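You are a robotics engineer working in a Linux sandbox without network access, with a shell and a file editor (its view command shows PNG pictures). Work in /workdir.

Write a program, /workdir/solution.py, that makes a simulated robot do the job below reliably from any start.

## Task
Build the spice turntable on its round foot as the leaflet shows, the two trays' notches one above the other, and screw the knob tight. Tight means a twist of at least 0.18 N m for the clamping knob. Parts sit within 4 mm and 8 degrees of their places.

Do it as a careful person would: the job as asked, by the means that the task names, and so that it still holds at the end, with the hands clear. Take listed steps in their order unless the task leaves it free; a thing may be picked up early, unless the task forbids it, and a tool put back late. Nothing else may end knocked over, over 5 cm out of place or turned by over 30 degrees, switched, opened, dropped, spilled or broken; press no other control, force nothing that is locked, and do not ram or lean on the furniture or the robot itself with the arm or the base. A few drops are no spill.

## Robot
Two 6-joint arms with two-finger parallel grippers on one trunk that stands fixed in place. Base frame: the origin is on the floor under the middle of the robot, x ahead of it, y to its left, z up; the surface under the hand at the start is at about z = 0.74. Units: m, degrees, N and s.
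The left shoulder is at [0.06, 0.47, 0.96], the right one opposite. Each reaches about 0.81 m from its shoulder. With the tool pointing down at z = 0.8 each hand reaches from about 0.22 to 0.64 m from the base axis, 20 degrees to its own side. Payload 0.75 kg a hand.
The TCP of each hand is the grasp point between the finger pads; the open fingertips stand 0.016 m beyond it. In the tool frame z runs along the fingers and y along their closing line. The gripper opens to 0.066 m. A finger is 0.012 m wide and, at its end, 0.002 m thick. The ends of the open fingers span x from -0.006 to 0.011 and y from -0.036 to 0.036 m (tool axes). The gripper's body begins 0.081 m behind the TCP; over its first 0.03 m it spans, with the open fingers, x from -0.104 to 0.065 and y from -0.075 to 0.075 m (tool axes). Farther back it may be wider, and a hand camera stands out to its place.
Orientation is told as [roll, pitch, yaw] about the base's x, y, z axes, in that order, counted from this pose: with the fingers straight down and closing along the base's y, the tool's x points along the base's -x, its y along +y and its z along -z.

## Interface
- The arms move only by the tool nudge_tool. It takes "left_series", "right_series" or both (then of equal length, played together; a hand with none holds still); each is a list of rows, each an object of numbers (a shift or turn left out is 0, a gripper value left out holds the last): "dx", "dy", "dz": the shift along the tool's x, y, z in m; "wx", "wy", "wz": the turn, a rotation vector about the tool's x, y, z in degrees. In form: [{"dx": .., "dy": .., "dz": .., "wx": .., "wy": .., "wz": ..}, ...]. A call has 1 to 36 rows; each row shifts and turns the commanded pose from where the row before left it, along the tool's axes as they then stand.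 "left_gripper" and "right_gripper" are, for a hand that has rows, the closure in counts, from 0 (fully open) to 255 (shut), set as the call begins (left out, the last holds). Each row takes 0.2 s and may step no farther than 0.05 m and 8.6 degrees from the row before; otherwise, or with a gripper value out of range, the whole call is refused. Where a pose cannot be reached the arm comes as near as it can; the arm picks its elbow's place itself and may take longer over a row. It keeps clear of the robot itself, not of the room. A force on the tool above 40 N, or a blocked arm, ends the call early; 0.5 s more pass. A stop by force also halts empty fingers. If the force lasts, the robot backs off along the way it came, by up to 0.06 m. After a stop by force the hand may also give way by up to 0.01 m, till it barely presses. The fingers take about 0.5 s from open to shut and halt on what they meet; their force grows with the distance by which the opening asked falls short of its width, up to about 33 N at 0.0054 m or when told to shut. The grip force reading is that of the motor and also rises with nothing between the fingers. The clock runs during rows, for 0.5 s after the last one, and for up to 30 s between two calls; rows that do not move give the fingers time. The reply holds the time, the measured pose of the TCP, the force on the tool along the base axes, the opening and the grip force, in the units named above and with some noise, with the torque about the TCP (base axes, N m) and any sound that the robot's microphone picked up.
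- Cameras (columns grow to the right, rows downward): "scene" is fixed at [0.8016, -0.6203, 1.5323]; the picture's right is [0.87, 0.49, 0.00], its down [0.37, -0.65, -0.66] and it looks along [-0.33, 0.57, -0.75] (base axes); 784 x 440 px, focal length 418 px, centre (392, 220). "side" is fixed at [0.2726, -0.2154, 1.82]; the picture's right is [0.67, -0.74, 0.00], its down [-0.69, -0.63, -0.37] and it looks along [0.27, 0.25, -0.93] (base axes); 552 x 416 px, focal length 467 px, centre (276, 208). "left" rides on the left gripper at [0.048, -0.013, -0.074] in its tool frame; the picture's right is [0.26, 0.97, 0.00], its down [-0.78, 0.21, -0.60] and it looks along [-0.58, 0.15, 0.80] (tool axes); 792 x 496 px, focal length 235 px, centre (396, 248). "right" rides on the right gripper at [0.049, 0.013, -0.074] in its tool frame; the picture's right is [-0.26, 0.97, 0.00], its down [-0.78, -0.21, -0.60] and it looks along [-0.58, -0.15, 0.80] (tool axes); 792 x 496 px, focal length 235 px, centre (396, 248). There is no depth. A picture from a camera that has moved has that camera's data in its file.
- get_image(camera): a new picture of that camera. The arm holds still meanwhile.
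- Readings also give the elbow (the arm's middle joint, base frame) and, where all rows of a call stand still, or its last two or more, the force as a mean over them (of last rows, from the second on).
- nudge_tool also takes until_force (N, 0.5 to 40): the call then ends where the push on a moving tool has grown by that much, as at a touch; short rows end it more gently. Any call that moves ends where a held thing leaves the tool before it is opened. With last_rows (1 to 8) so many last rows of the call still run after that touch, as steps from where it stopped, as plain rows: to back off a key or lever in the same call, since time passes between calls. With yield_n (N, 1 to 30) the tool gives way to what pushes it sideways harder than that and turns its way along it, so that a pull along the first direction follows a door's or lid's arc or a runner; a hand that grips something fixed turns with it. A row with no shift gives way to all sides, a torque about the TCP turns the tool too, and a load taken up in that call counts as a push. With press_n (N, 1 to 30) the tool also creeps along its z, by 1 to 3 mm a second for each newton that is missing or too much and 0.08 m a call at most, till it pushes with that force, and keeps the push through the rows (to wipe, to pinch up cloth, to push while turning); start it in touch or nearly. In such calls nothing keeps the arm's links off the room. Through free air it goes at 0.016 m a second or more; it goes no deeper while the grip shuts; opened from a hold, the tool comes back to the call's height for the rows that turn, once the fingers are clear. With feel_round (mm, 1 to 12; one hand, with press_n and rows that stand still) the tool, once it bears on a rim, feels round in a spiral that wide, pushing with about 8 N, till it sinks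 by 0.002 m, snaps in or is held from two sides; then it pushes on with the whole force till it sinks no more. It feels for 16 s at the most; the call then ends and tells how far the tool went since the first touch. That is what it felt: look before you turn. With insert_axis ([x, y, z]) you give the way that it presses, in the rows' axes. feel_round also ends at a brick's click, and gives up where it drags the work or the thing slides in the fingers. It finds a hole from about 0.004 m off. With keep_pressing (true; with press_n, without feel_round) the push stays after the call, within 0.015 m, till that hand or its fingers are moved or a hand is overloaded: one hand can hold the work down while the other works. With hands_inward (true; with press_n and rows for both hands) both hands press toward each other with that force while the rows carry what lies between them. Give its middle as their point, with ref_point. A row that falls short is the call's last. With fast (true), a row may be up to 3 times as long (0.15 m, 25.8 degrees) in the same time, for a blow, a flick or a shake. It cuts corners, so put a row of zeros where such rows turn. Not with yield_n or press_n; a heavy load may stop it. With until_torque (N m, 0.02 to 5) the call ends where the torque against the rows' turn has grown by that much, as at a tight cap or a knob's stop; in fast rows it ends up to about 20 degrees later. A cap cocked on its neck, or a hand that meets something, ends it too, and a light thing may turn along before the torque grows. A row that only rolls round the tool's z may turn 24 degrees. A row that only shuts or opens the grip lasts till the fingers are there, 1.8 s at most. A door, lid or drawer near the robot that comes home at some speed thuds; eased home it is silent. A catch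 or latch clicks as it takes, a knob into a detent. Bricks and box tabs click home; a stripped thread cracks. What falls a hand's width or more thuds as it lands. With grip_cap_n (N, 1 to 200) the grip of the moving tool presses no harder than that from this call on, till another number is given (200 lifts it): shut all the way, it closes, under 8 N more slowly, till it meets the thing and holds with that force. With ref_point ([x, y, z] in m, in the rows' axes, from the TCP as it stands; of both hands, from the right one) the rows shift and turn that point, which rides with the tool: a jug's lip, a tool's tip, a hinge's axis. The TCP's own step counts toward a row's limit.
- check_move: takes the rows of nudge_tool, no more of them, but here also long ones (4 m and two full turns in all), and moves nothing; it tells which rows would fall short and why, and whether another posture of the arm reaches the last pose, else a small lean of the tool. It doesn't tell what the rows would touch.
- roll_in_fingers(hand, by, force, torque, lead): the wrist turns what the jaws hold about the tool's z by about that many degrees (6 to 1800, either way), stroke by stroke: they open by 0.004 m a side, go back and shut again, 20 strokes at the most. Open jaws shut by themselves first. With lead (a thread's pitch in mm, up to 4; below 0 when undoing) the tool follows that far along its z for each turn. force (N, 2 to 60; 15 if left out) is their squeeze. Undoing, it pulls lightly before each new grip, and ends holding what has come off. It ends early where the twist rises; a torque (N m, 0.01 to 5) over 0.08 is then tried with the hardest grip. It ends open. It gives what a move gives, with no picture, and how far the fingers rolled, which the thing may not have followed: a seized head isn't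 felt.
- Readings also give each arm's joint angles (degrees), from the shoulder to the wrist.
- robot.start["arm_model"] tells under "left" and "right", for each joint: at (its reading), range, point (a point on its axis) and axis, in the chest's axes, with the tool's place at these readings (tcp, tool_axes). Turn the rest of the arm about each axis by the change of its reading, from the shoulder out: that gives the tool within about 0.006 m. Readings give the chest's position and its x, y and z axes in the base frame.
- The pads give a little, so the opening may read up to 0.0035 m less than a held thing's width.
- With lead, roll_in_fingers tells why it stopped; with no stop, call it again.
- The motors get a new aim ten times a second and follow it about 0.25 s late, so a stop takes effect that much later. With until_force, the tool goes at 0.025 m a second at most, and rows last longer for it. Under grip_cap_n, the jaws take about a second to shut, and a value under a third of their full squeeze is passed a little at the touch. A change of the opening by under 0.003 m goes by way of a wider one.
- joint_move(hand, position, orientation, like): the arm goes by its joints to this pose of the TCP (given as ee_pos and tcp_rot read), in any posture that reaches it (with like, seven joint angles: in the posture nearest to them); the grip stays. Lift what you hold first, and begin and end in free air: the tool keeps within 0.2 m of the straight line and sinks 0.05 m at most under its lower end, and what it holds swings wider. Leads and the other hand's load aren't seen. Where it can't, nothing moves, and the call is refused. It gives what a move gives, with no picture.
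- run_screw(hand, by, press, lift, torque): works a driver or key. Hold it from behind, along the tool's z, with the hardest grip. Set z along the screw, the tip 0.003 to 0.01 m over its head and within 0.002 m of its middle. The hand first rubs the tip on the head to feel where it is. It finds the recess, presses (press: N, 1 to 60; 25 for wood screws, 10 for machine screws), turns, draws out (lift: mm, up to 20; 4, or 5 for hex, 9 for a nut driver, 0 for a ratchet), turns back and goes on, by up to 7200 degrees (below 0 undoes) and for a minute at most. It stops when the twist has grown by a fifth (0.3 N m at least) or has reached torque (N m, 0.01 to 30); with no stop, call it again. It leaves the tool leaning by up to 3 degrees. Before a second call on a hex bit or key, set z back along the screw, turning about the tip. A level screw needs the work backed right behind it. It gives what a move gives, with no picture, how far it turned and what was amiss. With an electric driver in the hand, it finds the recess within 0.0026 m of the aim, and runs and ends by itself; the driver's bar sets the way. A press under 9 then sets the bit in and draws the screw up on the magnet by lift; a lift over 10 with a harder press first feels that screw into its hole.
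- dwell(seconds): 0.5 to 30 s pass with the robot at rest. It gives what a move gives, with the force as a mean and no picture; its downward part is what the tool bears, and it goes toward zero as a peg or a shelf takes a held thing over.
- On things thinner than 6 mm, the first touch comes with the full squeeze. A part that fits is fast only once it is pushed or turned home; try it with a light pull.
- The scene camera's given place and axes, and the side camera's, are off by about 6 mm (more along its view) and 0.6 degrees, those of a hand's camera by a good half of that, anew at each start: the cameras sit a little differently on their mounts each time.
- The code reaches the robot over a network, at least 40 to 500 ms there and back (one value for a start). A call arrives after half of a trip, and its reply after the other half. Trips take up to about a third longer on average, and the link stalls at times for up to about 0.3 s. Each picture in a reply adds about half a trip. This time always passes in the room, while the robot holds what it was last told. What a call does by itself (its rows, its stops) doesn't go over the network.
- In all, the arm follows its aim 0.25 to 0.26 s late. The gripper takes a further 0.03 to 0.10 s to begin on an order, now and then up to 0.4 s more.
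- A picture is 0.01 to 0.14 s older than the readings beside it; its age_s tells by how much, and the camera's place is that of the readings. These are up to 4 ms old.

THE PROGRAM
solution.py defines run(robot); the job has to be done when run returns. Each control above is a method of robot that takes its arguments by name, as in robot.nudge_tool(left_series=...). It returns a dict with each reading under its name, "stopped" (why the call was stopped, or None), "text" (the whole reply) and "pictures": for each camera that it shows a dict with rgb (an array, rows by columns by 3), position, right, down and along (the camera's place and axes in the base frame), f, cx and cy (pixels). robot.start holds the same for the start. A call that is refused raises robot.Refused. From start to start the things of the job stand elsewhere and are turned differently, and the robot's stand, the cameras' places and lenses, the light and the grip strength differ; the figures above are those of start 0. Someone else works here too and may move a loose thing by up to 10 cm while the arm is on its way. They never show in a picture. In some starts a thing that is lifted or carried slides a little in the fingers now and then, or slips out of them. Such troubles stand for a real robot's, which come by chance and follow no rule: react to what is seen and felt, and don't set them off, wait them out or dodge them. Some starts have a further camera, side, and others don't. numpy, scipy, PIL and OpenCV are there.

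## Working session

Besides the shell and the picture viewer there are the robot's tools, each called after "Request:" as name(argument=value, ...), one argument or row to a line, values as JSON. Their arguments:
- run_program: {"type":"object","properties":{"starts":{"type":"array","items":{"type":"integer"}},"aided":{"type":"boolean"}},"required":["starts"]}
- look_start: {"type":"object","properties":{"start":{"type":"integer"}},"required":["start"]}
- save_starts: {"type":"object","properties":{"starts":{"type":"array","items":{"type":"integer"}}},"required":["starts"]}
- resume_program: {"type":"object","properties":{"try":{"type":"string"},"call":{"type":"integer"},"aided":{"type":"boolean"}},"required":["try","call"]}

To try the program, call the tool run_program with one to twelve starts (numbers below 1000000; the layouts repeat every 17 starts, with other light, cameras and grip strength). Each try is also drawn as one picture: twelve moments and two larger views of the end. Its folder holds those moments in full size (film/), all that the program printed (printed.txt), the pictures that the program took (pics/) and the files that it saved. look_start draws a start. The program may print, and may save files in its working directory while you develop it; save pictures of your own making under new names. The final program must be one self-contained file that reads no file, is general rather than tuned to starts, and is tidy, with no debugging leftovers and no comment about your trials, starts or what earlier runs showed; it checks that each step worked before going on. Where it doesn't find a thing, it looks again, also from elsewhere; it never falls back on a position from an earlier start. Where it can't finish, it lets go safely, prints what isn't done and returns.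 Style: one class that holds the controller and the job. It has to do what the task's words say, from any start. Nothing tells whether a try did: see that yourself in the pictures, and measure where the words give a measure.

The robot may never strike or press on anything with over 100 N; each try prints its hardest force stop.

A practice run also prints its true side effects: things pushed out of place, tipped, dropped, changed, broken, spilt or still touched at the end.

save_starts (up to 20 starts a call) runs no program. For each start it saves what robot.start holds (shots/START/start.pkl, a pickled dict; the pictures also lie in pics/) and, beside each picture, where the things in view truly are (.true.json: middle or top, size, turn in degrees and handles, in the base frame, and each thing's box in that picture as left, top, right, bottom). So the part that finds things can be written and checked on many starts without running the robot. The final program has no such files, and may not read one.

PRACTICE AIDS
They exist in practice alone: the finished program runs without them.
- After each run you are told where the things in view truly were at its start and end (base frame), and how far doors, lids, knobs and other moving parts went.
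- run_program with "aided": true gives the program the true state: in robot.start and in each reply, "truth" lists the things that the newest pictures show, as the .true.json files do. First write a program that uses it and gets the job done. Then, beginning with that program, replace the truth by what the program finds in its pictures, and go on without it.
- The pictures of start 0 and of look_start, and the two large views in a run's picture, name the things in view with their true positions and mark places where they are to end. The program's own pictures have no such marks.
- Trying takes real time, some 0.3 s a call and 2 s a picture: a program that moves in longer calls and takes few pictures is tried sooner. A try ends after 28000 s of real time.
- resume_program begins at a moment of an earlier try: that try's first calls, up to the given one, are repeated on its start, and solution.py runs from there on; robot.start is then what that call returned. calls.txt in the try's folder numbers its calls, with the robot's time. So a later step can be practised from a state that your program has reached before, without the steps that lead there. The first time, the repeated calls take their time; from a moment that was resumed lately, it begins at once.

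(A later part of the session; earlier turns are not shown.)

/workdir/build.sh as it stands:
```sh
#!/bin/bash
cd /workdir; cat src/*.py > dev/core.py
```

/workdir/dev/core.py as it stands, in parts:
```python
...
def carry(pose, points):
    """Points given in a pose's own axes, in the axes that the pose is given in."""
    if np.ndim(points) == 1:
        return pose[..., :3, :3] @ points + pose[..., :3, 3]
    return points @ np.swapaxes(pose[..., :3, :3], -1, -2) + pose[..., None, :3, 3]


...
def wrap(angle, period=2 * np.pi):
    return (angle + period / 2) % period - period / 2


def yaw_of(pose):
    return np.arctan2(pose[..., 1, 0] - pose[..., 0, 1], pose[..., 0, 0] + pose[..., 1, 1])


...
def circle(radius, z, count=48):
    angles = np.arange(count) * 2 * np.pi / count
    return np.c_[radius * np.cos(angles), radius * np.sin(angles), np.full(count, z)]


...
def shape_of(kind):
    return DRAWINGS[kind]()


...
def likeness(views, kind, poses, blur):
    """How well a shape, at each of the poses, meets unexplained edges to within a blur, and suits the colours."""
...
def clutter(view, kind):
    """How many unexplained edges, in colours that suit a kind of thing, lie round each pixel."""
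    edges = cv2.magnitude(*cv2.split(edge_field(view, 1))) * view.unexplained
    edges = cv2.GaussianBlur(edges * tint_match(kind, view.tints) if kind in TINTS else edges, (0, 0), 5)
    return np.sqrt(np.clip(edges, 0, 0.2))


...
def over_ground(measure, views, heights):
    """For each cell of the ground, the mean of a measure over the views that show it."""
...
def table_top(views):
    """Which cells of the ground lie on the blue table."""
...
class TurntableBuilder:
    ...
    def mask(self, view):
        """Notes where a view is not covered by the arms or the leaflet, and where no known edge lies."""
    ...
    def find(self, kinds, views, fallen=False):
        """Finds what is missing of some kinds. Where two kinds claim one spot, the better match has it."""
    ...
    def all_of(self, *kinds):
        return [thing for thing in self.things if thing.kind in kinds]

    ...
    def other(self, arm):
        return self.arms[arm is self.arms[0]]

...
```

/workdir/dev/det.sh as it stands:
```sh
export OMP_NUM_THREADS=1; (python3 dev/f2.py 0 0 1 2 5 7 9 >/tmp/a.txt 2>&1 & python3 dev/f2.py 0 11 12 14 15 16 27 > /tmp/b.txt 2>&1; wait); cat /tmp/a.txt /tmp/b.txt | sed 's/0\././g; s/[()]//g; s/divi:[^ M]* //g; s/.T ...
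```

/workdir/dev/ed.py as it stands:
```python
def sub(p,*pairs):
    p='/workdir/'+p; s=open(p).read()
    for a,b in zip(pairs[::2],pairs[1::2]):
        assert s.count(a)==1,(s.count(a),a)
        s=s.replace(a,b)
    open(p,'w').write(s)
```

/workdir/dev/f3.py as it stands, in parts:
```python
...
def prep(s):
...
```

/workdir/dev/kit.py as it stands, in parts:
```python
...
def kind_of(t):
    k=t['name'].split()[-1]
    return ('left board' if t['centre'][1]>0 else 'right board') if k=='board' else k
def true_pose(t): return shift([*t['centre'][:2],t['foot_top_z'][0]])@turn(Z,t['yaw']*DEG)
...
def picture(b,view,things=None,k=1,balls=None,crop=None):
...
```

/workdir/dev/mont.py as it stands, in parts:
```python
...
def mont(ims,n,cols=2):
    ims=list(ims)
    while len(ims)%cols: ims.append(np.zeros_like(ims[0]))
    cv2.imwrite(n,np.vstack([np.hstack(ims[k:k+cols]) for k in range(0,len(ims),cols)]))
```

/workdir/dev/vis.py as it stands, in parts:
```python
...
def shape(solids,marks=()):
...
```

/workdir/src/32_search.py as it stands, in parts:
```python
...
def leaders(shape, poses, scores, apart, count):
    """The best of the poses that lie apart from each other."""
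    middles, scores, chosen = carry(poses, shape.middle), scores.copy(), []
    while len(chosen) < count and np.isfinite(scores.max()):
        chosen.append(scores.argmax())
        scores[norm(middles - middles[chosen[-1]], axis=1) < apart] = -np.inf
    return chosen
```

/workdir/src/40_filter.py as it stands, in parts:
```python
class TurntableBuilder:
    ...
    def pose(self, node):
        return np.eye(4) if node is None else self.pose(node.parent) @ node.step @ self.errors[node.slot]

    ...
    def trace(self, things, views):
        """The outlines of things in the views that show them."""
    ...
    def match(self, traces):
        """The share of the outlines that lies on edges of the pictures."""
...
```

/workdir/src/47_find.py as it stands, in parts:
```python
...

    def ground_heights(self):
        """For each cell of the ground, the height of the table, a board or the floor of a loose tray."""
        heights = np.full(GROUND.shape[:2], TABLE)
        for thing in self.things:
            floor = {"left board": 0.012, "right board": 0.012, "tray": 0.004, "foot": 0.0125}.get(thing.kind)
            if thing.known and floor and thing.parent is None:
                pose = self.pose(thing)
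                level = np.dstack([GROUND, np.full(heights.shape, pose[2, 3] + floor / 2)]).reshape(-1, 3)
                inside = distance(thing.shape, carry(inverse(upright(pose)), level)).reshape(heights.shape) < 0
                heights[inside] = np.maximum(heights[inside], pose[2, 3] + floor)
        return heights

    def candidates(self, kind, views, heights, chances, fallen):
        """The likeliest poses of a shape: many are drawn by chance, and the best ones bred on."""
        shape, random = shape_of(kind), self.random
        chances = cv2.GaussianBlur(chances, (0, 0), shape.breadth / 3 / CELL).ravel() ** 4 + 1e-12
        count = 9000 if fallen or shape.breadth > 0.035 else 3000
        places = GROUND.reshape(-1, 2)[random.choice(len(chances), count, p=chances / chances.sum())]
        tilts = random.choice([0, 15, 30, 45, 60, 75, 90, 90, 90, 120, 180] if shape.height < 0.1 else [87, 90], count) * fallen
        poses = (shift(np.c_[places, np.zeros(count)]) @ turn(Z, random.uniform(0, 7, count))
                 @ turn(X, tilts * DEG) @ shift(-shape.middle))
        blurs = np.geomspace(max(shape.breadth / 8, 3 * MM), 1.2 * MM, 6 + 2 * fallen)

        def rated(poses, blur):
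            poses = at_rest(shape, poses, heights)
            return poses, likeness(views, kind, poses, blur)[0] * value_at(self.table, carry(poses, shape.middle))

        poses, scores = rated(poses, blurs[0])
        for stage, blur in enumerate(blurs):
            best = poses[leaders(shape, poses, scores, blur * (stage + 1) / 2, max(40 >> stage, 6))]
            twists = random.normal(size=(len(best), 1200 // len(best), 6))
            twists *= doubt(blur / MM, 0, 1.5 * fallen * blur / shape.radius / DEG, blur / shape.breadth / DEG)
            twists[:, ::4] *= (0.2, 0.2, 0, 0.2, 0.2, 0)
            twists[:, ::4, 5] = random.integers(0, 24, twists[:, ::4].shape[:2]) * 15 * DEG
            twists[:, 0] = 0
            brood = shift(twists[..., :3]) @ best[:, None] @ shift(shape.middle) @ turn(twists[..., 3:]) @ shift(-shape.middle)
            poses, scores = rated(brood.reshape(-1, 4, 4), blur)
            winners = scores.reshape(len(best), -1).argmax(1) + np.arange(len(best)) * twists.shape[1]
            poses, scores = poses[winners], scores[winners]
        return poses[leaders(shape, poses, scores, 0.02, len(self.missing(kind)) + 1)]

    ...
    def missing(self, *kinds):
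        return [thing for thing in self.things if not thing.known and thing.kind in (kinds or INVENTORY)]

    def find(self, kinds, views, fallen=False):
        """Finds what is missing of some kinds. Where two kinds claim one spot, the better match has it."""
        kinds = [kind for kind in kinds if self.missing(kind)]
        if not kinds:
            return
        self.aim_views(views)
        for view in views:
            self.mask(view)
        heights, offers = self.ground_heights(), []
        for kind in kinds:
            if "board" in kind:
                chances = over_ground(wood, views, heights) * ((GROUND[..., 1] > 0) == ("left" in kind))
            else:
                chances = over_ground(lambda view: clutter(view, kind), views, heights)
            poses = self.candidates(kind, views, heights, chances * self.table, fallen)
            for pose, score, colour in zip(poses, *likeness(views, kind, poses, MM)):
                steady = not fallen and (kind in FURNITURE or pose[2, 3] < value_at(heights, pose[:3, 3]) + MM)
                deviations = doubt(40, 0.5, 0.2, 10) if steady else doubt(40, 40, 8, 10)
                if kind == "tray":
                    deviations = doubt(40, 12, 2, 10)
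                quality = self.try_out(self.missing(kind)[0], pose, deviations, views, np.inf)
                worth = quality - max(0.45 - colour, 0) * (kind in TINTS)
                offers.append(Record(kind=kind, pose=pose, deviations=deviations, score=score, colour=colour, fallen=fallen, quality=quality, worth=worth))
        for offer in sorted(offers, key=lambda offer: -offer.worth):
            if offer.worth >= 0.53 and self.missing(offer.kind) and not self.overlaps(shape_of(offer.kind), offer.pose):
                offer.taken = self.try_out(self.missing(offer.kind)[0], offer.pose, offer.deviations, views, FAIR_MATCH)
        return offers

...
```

View /workdir/start0/pics/000_scene.png

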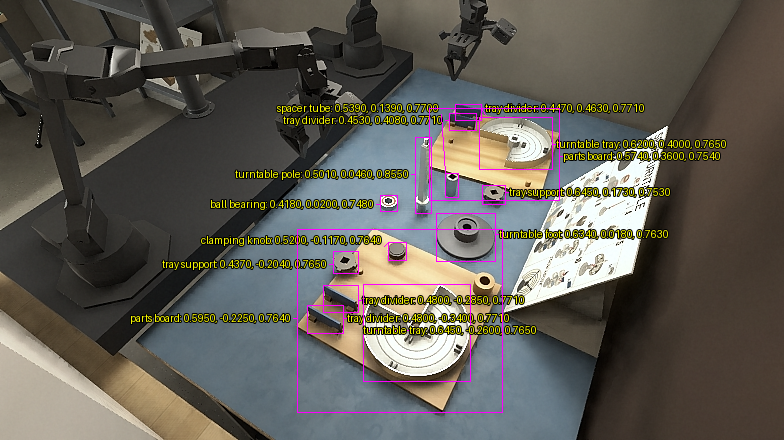

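```bash
cd /workdir && export OMP_NUM_THREADS=1; cat > dev/f5.py <<'E'
import sys; A=sys.argv[1:]
from f3 import *
ims=[]
for s in A:
    b,views,T=prep(s)
    for t in b.all_of('left board','right board'):
        print(t.kind,b.pose(t)[:3,3],yaw_of(b.pose(t))/DEG,[round(b.match(b.trace([t],[v])),2) for v in views])
    ims+=[picture(b,views[i]) for i in (2,3,6,7)]
mont(ims,'/workdir/v/m.jpg',2)
E
python3 dev/f5.py 2
```

```text
2 [True, True] [0.8  0.75 0.83 0.72 0.74 0.78 0.8  0.71 0.69 0.74] [ 3.8  -3.88 -4.81  0.1   0.01  0.79]
right board [ 0.65 -0.28  0.74] -90.0277163884313 [np.float64(0.72), np.float64(0.58), np.float64(0.84), np.float64(0.69), np.float64(0.72), np.float64(0.84), np.float64(0.8), np.float64(0.8), np.float64(0.65), np.float64(0.82)]
left board [0.65 0.3  0.74] -90.07273741094939 [np.float64(0.81), np.float64(0.81), np.float64(0.84), np.float64(0.81), np.float64(0.66), np.float64(0.75), np.float64(0.9), np.float64(0.55), np.float64(0.68), np.float64(0.73)]
```

View /workdir/v/m.jpg

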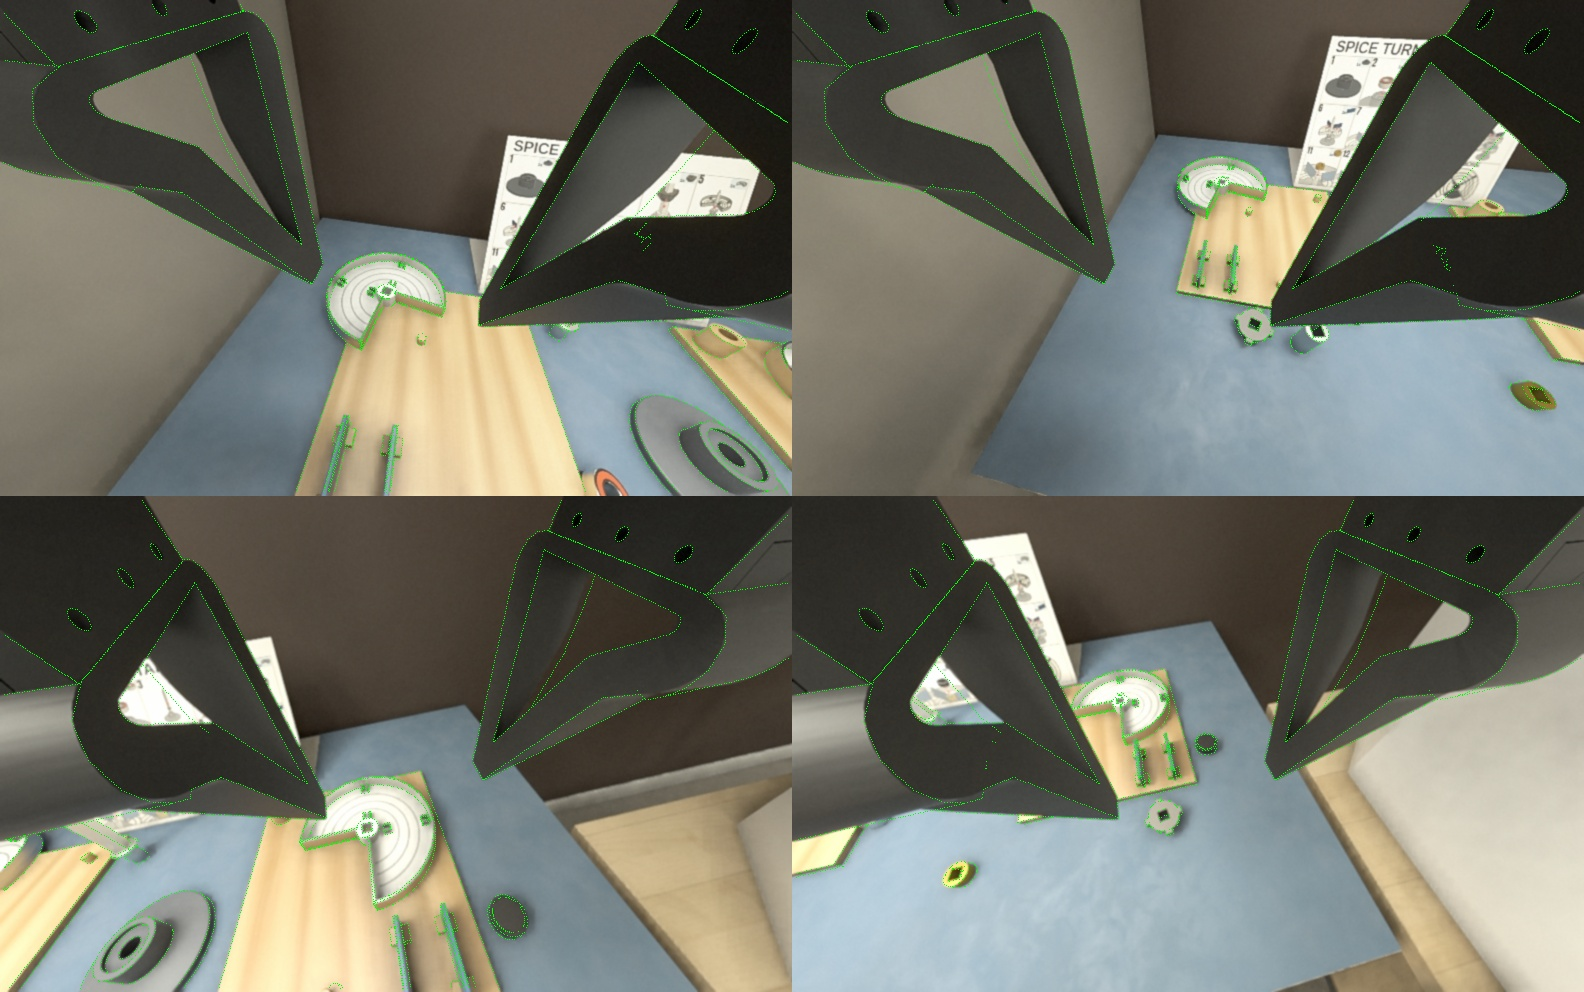

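```bash
cd /workdir && export OMP_NUM_THREADS=1; python3 - <<'E'
import sys; sys.path.insert(0,'dev')
from ed import sub
sub('src/32_search.py','''    middles, scores, chosen = carry(poses, shape.middle), scores.copy(), []''','''    mark = shape.middle + X * shape.breadth / 2 * (shape.breadth > 0.1)
    marks, scores, chosen = carry(poses, mark), scores.copy(), []''',
'norm(middles - middles[chosen[-1]], axis=1)','norm(marks - marks[chosen[-1]], axis=1)',
'"""The best of the poses that lie apart from each other."""','"""The best of the poses that lie apart from each other or, for a broad shape, are turned differently."""')
sub('src/47_find.py','len(self.missing(kind)) + 1)]','len(self.missing(kind)) + 1 + 2 * ("board" in kind))]')
E
./build.sh; time bash dev/det.sh | cut -c1-250
```

```text
== 0 
  first []  missing [] [.76 .86 .71 .74 .73 .   .77 .7 ] 5
  suppo *F1 e4 s.13 c.77 q.61
   righ:4/0 left:4/0 tray:3/0 tray:5/0 foot:4/2 pole:4/-1 supp:4/0 supp:4/1 tube:3/3 bear:4/-3 coll:4/1 knob:4/4 17 s
== 1 
  first ['tray']  missing [] [.72 .84 .63 .78 .79 .68 .   .   .68] 7
  tube *F179 e9 s.14 c.50 q.84 | F83 e506 s.14 c.69 q.41
  knob F41 e9 s.28 c.75 q.52
   righ:10/0 left:8/1 tray:9/1 tray:10/0 foot:9/6 pole:9/0 supp:9/0 supp:10/0 tube:9/27T179 bear:8/-7 coll:9/3 knob:MISSING 16 s
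== 2 
  first []  missing ['left board'] [.82 .79 .72 .74 .75 .77 .78 .72] 20
  divid *F11 e6 s.27 c.54 q.74 | *F15 e9 s.23 c.40 q.75
  beari *F12 e3 s.22 c.55 q.61
   righ:2/0 left:MISSING tray:3/1 tray:2/0 foot:2/-7 pole:1/3 supp:1/1 supp:2/0 tube:1/-1 bear:2/-3T17 coll:1/1 knob:2/5 35 s
== 5 
  first []  missing [] [.76 .82 .63 .67 .76 .67 .76 .75 .73] 5
   righ:6/1 left:7/1 tray:7/1 tray:6/1 foot:6/-6 pole:6/1 supp:5/2 supp:4/0 tube:7/1 bear:5/7 coll:3/0 knob:4/7 11 s
== 7 
  first ['tray']  missing ['right board'] [.81 .82 .74 .76 .8  .7  .79 .67 .73] 24
  divid F61 e483 s.22 c.56 q.47 | F62 e478 s.22 c.56 q.47 | F60 e491 s.23 c.55 q.43
  pole F88 e272 s.12 c.65 q.33 | F95 e250 s.12 c.62 q.14
   righ:MISSING left:7/0 tray:11/1T7 tray:7/0 foot:8/-1 divi:MISSING divi:MISSING pole:MISSING supp:7/0 supp:5/1 tube:7/-1 bear:7/-2 coll:6/1 knob:6/-5 44 s
== 9 
  first []  missing ['right board', 'left board'] [.82 .74 .8  .76 .83 .8  .83 .76 .78] 36
  divid *F27 e13 s.26 c.70 q.53 | F60 e484 s.25 c.50 q.40
  pole F92 e399 s.11 c.37 q.53 | F91 e152 s.10 c.55 q.33
  suppo *F62 e4 s.18 c.80 q.64 | F105 e499 s.19 c.73 q.46
  tube *F6 e13 s.16 c.69 q.78 | F83 e302 s.13 c.40 q.13
  colla F179 e4 s.19 c.37 q.53 | F119 e364 s.15 c.48 q.34
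  knob F35 e137 s.12 c.67 q.39 | F22 e9 s.24 c.30 q.46
   righ:MISSING left:MISSING tray:8/1 tray:7/0 foot:7/-4 divi:MISSING divi:MISSING divi:MISSING pole:MISSING supp:4/0 supp:4/-21T64 tube:6/-1 bear:5/3 coll:MISSING knob:MISSING 69 s
== 11 
  first []  missing ['right board'] [.8  .78 .73 .75 .7  .69 .76 .69 .68] 26
  divid F55 e488 s.26 c.52 q.51 | F57 e497 s.22 c.49 q.51 | F60 e494 s.23 c.51 q.44
  suppo F82 e6 s.12 c.56 q.31
  tube F89 e1 s.19 c.71 q.50 | F137 e22 s.12 c.68 q.20
   righ:MISSING left:2/1 tray:5/0 tray:5/0 foot:3/-6 divi:MISSING divi:MISSING pole:2/3 supp:MISSING supp:MISSING tube:MISSING bear:2/6 coll:3/2 knob:3/-2 43 s
== 12 
  first []  missing [] [.71 .75 .67 .69 .68 .74 .74 .  ] 7
   righ:11/1 left:10/1 tray:20/1 tray:27/1 foot:11/-6 pole:10/0 supp:9/0 supp:9/1 tube:13/1 bear:9/-2 coll:10/1 knob:12/5T17 14 s
== 14 
  first []  missing [] [.76 .65 .   .   .72 .   .71 .  ] 5
  pole F84 e706 s.17 c.50 q.32 | F86 e674 s.16 c.45 q.15
   righ:7/0 left:6/-1 tray:6/0 tray:7/1 foot:7/-2 pole:MISSING supp:5/1T30 supp:5/-1 tube:7/0 bear:4/-5 coll:7/2 knob:5/5T14 11 s
== 15 
  first []  missing ['left board'] [.8  .81 .7  .81 .79 .72 .66 .63 .72] 19
  divid *F9 e10 s.26 c.62 q.57 | F124 e507 s.22 c.62 q.49 | F59 e479 s.20 c.44 q.45
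  suppo *F12 e3 s.14 c.64 q.57 | F103 e507 s.18 c.79 q.13
  tube F31 e367 s.14 c.79 q.60 | F81 e635 s.14 c.67 q.32
   righ:4/0 left:MISSING tray:5/1 tray:4/0 foot:4/-2 divi:MISSING pole:4/1 supp:4/0 supp:5/0T14 tube:MISSING bear:3/3 coll:4/0 knob:4/2 35 s
== 16 
  first ['tray']  missing ['right board'] [.86 .82 .77 .82 .76 .72 .77 .7 ] 16
  divid F41 e272 s.26 c.58 q.31 | F37 e252 s.24 c.58 q.25 | F41 e242 s.24 c.57 q.21
  pole *F93 e9 s.19 c.60 q.70 | F90 e16 s.16 c.65 q.44
  suppo F51 e351 s.09 c.46 q.31 | F118 e8 s.10 c.65 q.25
  beari F104 e334 s.17 c.39 q.67 | F119 e502 s.16 c.29 q.40
   righ:MISSING left:5/0 tray:8/1 tray:6/0 foot:6/-4 divi:MISSING divi:MISSING pole:6/-1T95 supp:4/0 supp:MISSING tube:6/1 bear:MISSING coll:7/-1 knob:4/-1 33 s
== 27 
  first []  missing ['left board'] [.77 .81 .76 .75 .8  .7  .73 .   .72] 22
  divid *F4 e13 s.26 c.41 q.74 | F156 e367 s.18 c.46 q.38
  tube F97 e320 s.13 c.51 q.36 | F72 e415 s.13 c.42 q.38
  beari *F13 e13 s.17 c.66 q.72 | F105 e225 s.17 c.32 q.64
   righ:7/0 left:MISSING tray:7/0 tray:9/0 foot:7/1 pole:7/0 supp:8/0 supp:8/0 tube:MISSING bear:7/-6T3 coll:8/-2 knob:8/-5 43 s
real	3m12.855s
user	5m56.168s
sys	0m2.528s
```

```bash
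cd /workdir && export OMP_NUM_THREADS=1; cat > dev/f5.py <<'E'
import sys; A=sys.argv[1:]
from f3 import *
for s in A:
    b,views,T=prep(s)
    for t in b.things:
        if t.kind in SMALL: t.known=False
    for t in b.all_of('left board','right board'):
        P=b.pose(t); t.known=False
        of=b.find([t.kind],views)
        print(t.kind,[round(float(likeness(views,t.kind,P[None],bl)[0][0]),2) for bl in (.028,.014,.007,.003,.001)],[(np.round((o.pose-P)[:3,3]*1e3),round(wrap(yaw_of(o.pose)-yaw_of(P))/DEG),round(float(o.score),2),round(float(o.quality),2)) for o in of])
E
python3 dev/f5.py 2 9 11
```

```text
2 [True, True] [0.8  0.75 0.83 0.72 0.74 0.78 0.8  0.71 0.69 0.74] [ 3.8  -3.88 -4.81  0.1   0.01  0.79]
right board [0.18, 0.29, 0.34, 0.34, 0.34] [(array([-0., -0.,  4.]), 0, 0.35, 0.64)]
left board [0.18, 0.27, 0.29, 0.27, 0.26] [(array([-1., -3., 16.]), -1, 0.24, 0.0), (array([-15.,  12.,  16.]), 89, 0.15, 0.0), (array([-72.,  -2.,  16.]), 179, 0.12, 0.0)]
9 [True, True] [0.77 0.73 0.81 0.78 0.82 0.82 0.82 0.77 0.69 0.7 ] [-1.97  2.09 -7.96 -0.2   0.1  -0.17]
right board [0.18, 0.21, 0.2, 0.18, 0.17] [(array([-3., -2., 16.]), 0, 0.19, 0.65), (array([-19., -27.,  16.]), -90, 0.12, 0.64), (array([   2., -174.,   16.]), -81, 0.08, 0.5)]
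left board [0.2, 0.24, 0.22, 0.17, 0.15] [(array([ 2., -9., 16.]), 0, 0.33, 0.64)]
11 [True, True] [0.76 0.71 0.77 0.78 0.79 0.77 0.76 0.77 0.68 0.75] [-1.42 -5.06 -5.05 -0.13 -0.46  0.36]
right board [0.16, 0.24, 0.26, 0.23, 0.23] [(array([-2., -1., 16.]), 0, 0.19, 0.61), (array([-19.,  12.,  16.]), -89, 0.12, 0.53)]
left board [0.18, 0.22, 0.19, 0.14, 0.14] [(array([  6., -13.,  16.]), 0, 0.29, 0.58), (array([-10.,   1.,  16.]), 90, 0.16, 0.26)]
```

```bash
cd /workdir && export OMP_NUM_THREADS=1; python3 - <<'E'
import sys; sys.path.insert(0,'dev')
from ed import sub
sub('src/47_find.py','''    def ground_heights(self):
        """For each cell of the ground, the height of the table, a board or the floor of a loose tray."""''','''    def ground_heights(self, kind):
        """For each cell of the ground, the height of the table or of a broader thing to stand on."""''',
'if thing.known and floor and thing.parent is None:','if thing.known and floor and thing.parent is None and thing.shape.breadth > 1.55 * shape_of(kind).breadth:',
'''        heights, offers = self.ground_heights(), []
        for kind in kinds:
''','''        offers = []
        for kind in kinds:
            heights = self.ground_heights(kind)
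''',' + 2 * ("board" in kind))]',')]')
E
./build.sh; time bash dev/det.sh | cut -c1-250
```

```text
== 0 
  first []  missing [] [.76 .86 .71 .69 .73 .79 .73 .68] 10
  suppo *F1 e4 s.14 c.80 q.55
   righ:4/0 left:3/0 tray:3/0 tray:4/0 foot:4/1 pole:4/-1 supp:4/0 supp:4/0 tube:3/1 bear:2/-1 coll:2/1 knob:3/2 33 s
== 1 
  first ['tray']  missing [] [.72 .84 .68 .77 .79 .7  .   .59 .  ] 12
  knob *F41 e6 s.26 c.68 q.55 | F42 e260 s.08 c.21 q.38
   righ:6/0 left:6/0 tray:6/1 tray:7/0 foot:6/6 pole:6/0 supp:6/0 supp:7/0 tube:6/1 bear:6/-3 coll:6/0 knob:7/0T34 32 s
== 2 
  first []  missing [] [.82 .84 .71 .73 .73 .75 .77 .68] 10
  beari *F172 e3 s.17 c.57 q.64 | F128 e20 s.13 c.55 q.33
   righ:3/0 left:2/0 tray:1/0 tray:2/0 foot:2/-5 pole:2/3 supp:2/0 supp:1/1 tube:2/-1 bear:2/-3T163 coll:2/-1 knob:2/4 28 s
== 5 
  first []  missing [] [.76 .82 .64 .68 .75 .67 .76 .76 .72] 8
  tube F39 e283 s.14 c.76 q.26 | F97 e303 s.12 c.70 q.24
   righ:6/0 left:6/1 tray:7/1 tray:6/1 foot:6/-6 pole:6/1 supp:5/2 supp:4/0 tube:MISSING bear:5/-5 coll:4/0 knob:4/4 29 s
== 7 
  first ['tray']  missing [] [.81 .8  .73 .78 .8  .73 .77 .75 .71] 12
  suppo F3 e3 s.14 c.59 q.42
   righ:5/0 left:4/0 tray:5/1T7 tray:4/0 foot:4/-3 pole:4/1 supp:4/0 supp:MISSING tube:4/-1 bear:4/3 coll:4/0 knob:4/5 30 s
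== 9 
  first []  missing [] [.82 .73 .7  .76 .8  .81 .78 .62 .75] 8
  suppo *F63 e7 s.15 c.82 q.61 | F106 e501 s.18 c.72 q.51
   righ:6/0 left:6/0 tray:6/0 tray:6/0 foot:6/-3 pole:6/-1 supp:5/-1 supp:7/-22T63 tube:6/0 bear:5/4 coll:7/2 knob:6/6 29 s
== 11 
  first []  missing [] [.8  .78 .73 .74 .68 .72 .77 .7  .64] 21
  suppo *F3 e3 s.11 c.42 q.63 | F27 e459 s.14 c.77 q.27
  tube *F87 e4 s.19 c.72 q.61 | F83 e350 s.15 c.66 q.25
   righ:5/0 left:5/1 tray:6/0 tray:6/0 foot:5/-6 pole:4/3 supp:4/0 supp:5/2T3 tube:4/-20T89 bear:3/1 coll:4/-1 knob:5/5 45 s
== 12 
  first []  missing [] [.71 .73 .68 .7  .   .74 .75 .  ] 11
   righ:13/1 left:12/1 tray:23/0 tray:27/1 foot:13/-4 pole:11/0 supp:10/0 supp:10/1 tube:15/2 bear:10/3 coll:11/1 knob:14/2T17 24 s
== 14 
  first []  missing [] [.76 .   .   .81 .68 .   .67 .  ] 11
  suppo F45 e415 s.20 c.84 q.35 | F44 e371 s.20 c.77 q.35
   righ:4/0 left:6/-1 tray:6/-1 tray:3/0 foot:5/-1 pole:4/0 supp:7/-1 supp:MISSING tube:6/-2 bear:7/-1 coll:5/7 knob:4/2T13 22 s
== 15 
  first []  missing [] [.8  .83 .69 .83 .75 .69 .65 .66 .71] 8
  suppo *F19 e1 s.14 c.60 q.61
   righ:2/0 left:3/0 tray:3/1 tray:2/0 foot:2/-1 pole:2/1 supp:2/0 supp:3/0T19 tube:3/1 bear:2/-1 coll:2/0 knob:2/0 27 s
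== 16 
  first ['tray']  missing [] [.86 .81 .78 .81 .79 .78 .73 .67] 9
  pole *F93 e6 s.20 c.61 q.74 | F87 e37 s.16 c.59 q.40
   righ:6/0 left:5/0 tray:6/1 tray:5/0 foot:5/-2 pole:5/-2T94 supp:4/0 supp:5/0 tube:5/0 bear:5/-3T12 coll:6/0 knob:4/2 24 s
== 27 
  first []  missing [] [.77 .84 .73 .77 .83 .74 .74 .82 .73] 8
  tube F88 e178 s.11 c.60 q.35 | F85 e382 s.12 c.60 q.23
   righ:9/0 left:8/0 tray:9/0 tray:8/0 foot:8/0 pole:9/0 supp:9/0 supp:8/0 tube:MISSING bear:9/-3 coll:9/-1 knob:9/-4 26 s
real	3m2.388s
user	4m41.892s
sys	0m2.053s
```

```bash
cd /workdir && export OMP_NUM_THREADS=1; (python3 dev/f2.py 1 5 7 14 > /tmp/a.txt & python3 dev/f2.py 1 12 27 > /tmp/b.txt; wait); grep -E "==|tube |suppo " /tmp/a.txt; grep -vE "divid|beari|colla|knob " /tmp/b.txt | cut -c1-200
```

```text
== 5 [True, True]
  suppo * e5 s0.14 c0.60 q0.67 | * e4 s0.15 c0.75 q0.60 |  e109 s0.07 c0.22 q0.23
  tube  e498 s0.08 c0.43 q0.22 |  e176 s0.07 c0.50 q0.18
  tube F39 e283 s0.14 c0.76 q0.26 | F97 e303 s0.12 c0.70 q0.24
== 7 [True, True]
  suppo * e4 s0.15 c0.67 q0.65 |  e2 s0.14 c0.60 q0.43 |  e177 s0.07 c0.36 q0.00
  tube * e4 s0.19 c0.68 q0.73 |  e321 s0.07 c0.58 q0.15
  suppo F3 e3 s0.14 c0.59 q0.42
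== 14 [True, True]
  suppo * e6 s0.15 c0.59 q0.74 |  e8 s0.07 c0.62 q0.31
  tube * e5 s0.13 c0.81 q0.66 |  e606 s0.06 c0.16 q0.30
  suppo F45 e415 s0.20 c0.84 q0.35 | F44 e371 s0.20 c0.77 q0.35
== 12 [True, True]
  tray * e46 s0.17 c0.00 q0.68 | * e26 s0.21 c0.00 q0.64 |  e25 s0.17 c0.00 q0.63
  foot * e22 s0.29 c0.00 q0.76 |  e358 s0.13 c0.00 q0.36
  leafl * e[0.794, 0.081, 0.74] s0.34 c0.00 q0.99 |  e[0.777, -0.15, 0.74] s0.33 c0.00 q0.54
  first []  right * e16 s0.29 c0.00 q0.53
  left  * e15 s0.25 c0.00 q0.66 |  e34 s0.15 c0.00 q0.27
  missing [] [0.71 0.73 0.68 0.7  0.   0.74 0.75 0.  ] 11
  pole * e10 s0.21 c0.83 q0.70 |  e317 s0.05 c0.61 q0.18
  suppo * e10 s0.14 c0.57 q0.61 | * e9 s0.15 c0.80 q0.56
  tube * e15 s0.25 c0.86 q0.65 |  e702 s0.08 c0.78 q0.28
   righ:(13/1) left:(12/1) tray:(23/0) tray:(27/1) foot:(13/-4) divi:(11/0) divi:(11/0) divi:(12/0) divi:(13/0) pole:(11/0) supp:(10/0) supp:(10/1) tube:(15/2) bear:(10/3) coll:(11/1) knob:(14/2)T17 2
== 27 [True, True]
  tray * e30 s0.17 c0.00 q0.70 | * e26 s0.21 c0.00 q0.70 |  e26 s0.21 c0.00 q0.69
  foot * e16 s0.28 c0.00 q0.69 |  e328 s0.15 c0.00 q0.33
  leafl * e[0.746, 0.061, 0.74] s0.39 c0.00 q0.99 |  e[0.906, -0.503, 0.74] s0.31 c0.00 q0.62
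  first []  right * e12 s0.27 c0.00 q0.60 |  e12 s0.16 c0.00 q0.42
  left  * e14 s0.26 c0.00 q0.60 |  e33 s0.17 c0.00 q0.29
  missing [] [0.77 0.84 0.73 0.77 0.83 0.74 0.74 0.82 0.73] 7
  pole * e10 s0.22 c0.72 q0.80 |  e23 s0.07 c0.51 q0.31
  suppo * e9 s0.17 c0.66 q0.73 | * e9 s0.20 c0.74 q0.68
  tube  e159 s0.07 c0.80 q0.31 |  e628 s0.07 c0.49 q0.18
  tube F88 e178 s0.11 c0.60 q0.35 | F85 e382 s0.12 c0.60 q0.23
   righ:(9/0) left:(8/0) tray:(9/0) tray:(8/0) foot:(8/0) divi:(9/0)T2 divi:(9/0) divi:(10/-3)T3 divi:(8/-1) pole:(9/0) supp:(9/0) supp:(8/0) tube:MISSING bear:(9/-3) coll:(9/-1) knob:(9/-4) 26 s
```

```bash
cd /workdir && export OMP_NUM_THREADS=1; cat > dev/f5.py <<'E'
import sys; A=sys.argv[1:]
from f3 import *
ims=[]
for a in A:
    s,kind,i=a.split(','); b,views,T=prep(s)
    t=[t for t in T if kind_of(t)==kind][int(i)]; P=true_pose(t); print(t['centre'],t['tilt'])
    for x in b.things:
        if x.kind==kind: x.known=False
    for v in views: b.mask(v)
    print([round(float(likeness(views,kind,P[None],bl)[0][0]),2) for bl in (.006,.003,.002,.001)],np.array([likeness([v],kind,P[None],.002)[0][0] for v in views]))
    H=b.ground_heights(kind); c=cv2.GaussianBlur(over_ground(lambda view: clutter(view, kind), views, H)*table_top(views),(0,0),shape_of(kind).breadth/3/CELL)**4; c/=c.sum()
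    print('hits within 5mm',3000*c[norm(GROUND-P[:2,3],axis=2)<.005].sum())
    for v in views: ims.append(picture(b,v,[],2,crop=(t['centre'],150,150)))
mont(ims,'/workdir/v/m.jpg',10)
E
python3 dev/f5.py 5,tube,0 27,tube,0 7,support,0 7,support,1 14,support,0 14,support,1
```

```text
5 [True, True] [0.77 0.65 0.84 0.69 0.81 0.77 0.71 0.75 0.75 0.66] [ 1.28 -6.24  3.26  0.    0.05  0.42]
[0.558, 0.241, 0.782] 0
[0.08, 0.11, 0.12, 0.12] [0.11 0.   0.07 0.02 0.05 0.   0.   0.   0.04 0.06]
hits within 5mm 0.3122618
27 [True, True] [0.78 0.79 0.83 0.81 0.83 0.79 0.76 0.83 0.66 0.72] [ -3.05  -1.54 -11.25  -0.2   -0.35   0.06]
[0.692, 0.231, 0.782] 0
[0.06, 0.1, 0.1, 0.1] [0.06 0.07 0.06 0.   0.03 0.01 0.   0.   0.03 0.05]
hits within 5mm 0.6073278
7 [True, True] [0.72 0.72 0.82 0.71 0.8  0.79 0.77 0.75 0.67 0.73] [ 2.39 -1.51  7.13  0.18  0.41  0.21]
[0.383, 0.202, 0.753] 0
[0.13, 0.15, 0.14, 0.14] [0.   0.1  0.   0.09 0.   0.04 0.   0.   0.07 0.07]
hits within 5mm 5.125432
7 [True, True] [0.72 0.72 0.82 0.71 0.8  0.79 0.77 0.75 0.67 0.73] [ 2.39 -1.51  7.13  0.18  0.41  0.21]
[0.402, -0.173, 0.753] 0
[0.11, 0.13, 0.14, 0.14] [0.   0.03 0.   0.   0.   0.1  0.   0.1  0.01 0.07]
hits within 5mm 3.363741
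14 [True, True] [0.75 0.73 0.78 0.77 0.75 0.7  0.63 0.72 0.74 0.73] [ 1.94 -6.56 -7.81 -0.44  0.02 -0.61]
[0.575, 0.232, 0.765] 0
[0.11, 0.13, 0.14, 0.14] [0.08 0.08 0.06 0.   0.09 0.   0.   0.   0.06 0.06]
hits within 5mm 8.89658
14 [True, True] [0.75 0.73 0.78 0.77 0.75 0.7  0.63 0.72 0.74 0.73] [ 1.94 -6.56 -7.81 -0.44  0.02 -0.61]
[0.458, -0.059, 0.759] 26
[0.07, 0.06, 0.05, 0.05] [0.   0.   0.   0.   0.03 0.05 0.   0.02 0.01 0.02]
hits within 5mm 8.662567
```

View /workdir/v/m.jpg

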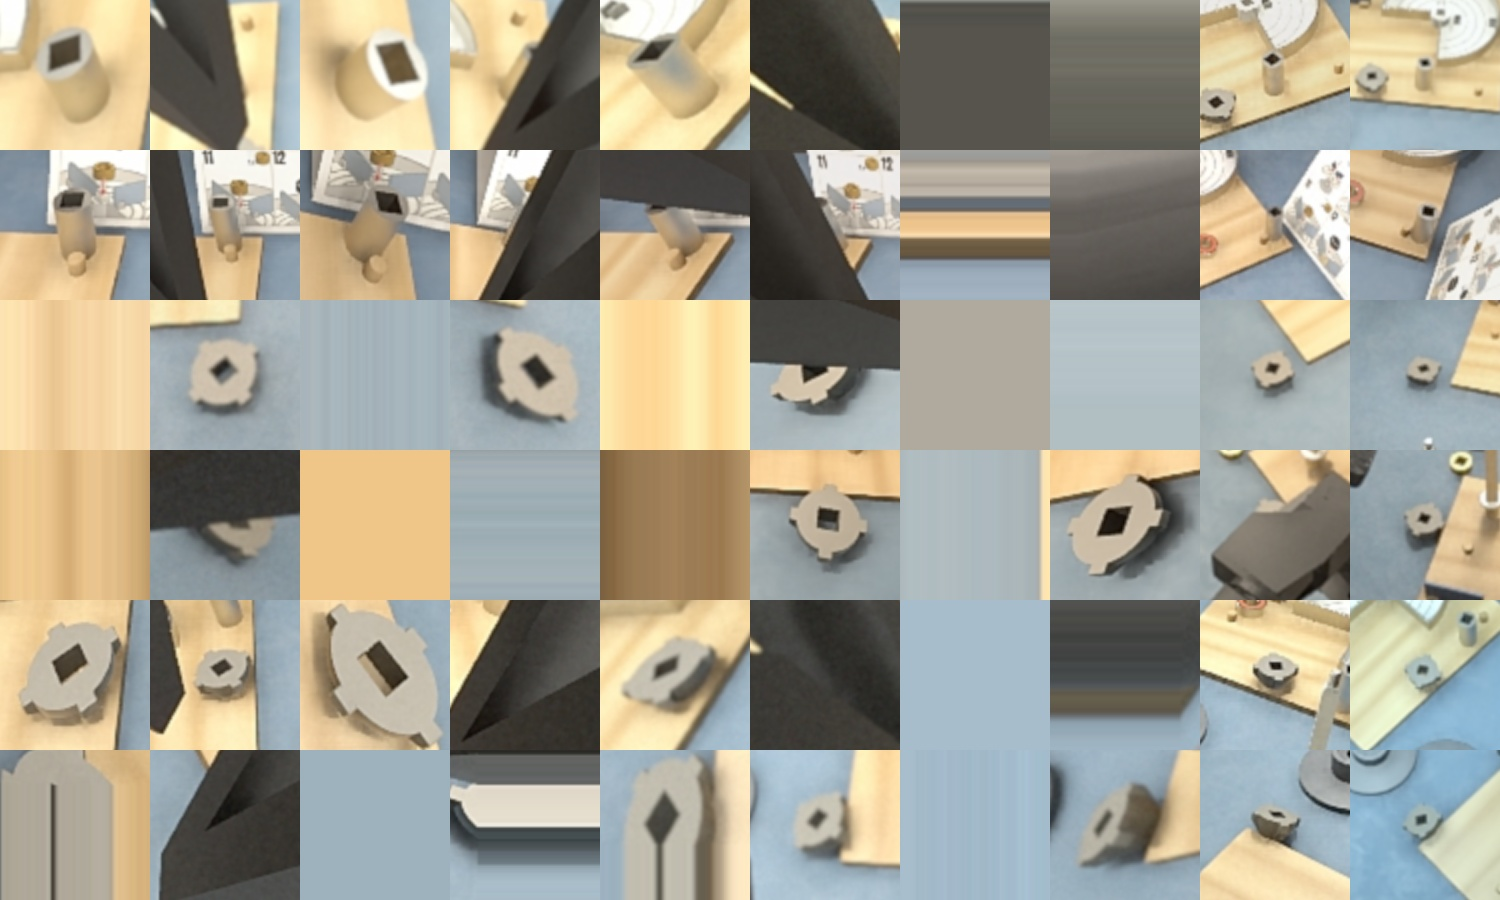

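```bash
cd /workdir && export OMP_NUM_THREADS=1; cat > dev/f6.py <<'E'
import sys; A=sys.argv[1:]
from f3 import *
ims=[]
for a in A:
    s,kind=a.split(','); b,views,T=prep(s)
    for x in b.things:
        if x.kind==kind: x.known=False
    b.find(['leaflet'],views)
    for v in views: b.mask(v)
    H=b.ground_heights(kind); tt=table_top(views); c=over_ground(lambda view: clutter(view, kind), views, H)
    im=np.uint8(np.dstack([c*600*tt,c*600*tt,c*600]).clip(0,255))
    for t in T:
        if kind_of(t)==kind: cv2.circle(im,tuple(np.int32((t['centre'][:2]-GROUND[0,0])/CELL)[::-1].tolist()),10,(0,255,0))
    ims.append(cv2.resize(im[::-1,::-1],None,fx=2,fy=2))
mont(ims,'/workdir/v/m.jpg',2)
E
python3 dev/f6.py 5,tube 27,tube 7,support 14,support
```

```text
5 [True, True] [0.77 0.65 0.84 0.69 0.81 0.77 0.71 0.75 0.75 0.66] [ 1.28 -6.24  3.26  0.    0.05  0.42]
27 [True, True] [0.78 0.79 0.83 0.81 0.83 0.79 0.76 0.83 0.66 0.72] [ -3.05  -1.54 -11.25  -0.2   -0.35   0.06]
7 [True, True] [0.72 0.72 0.82 0.71 0.8  0.79 0.77 0.75 0.67 0.73] [ 2.39 -1.51  7.13  0.18  0.41  0.21]
14 [True, True] [0.75 0.73 0.78 0.77 0.75 0.7  0.63 0.72 0.74 0.73] [ 1.94 -6.56 -7.81 -0.44  0.02 -0.61]
```

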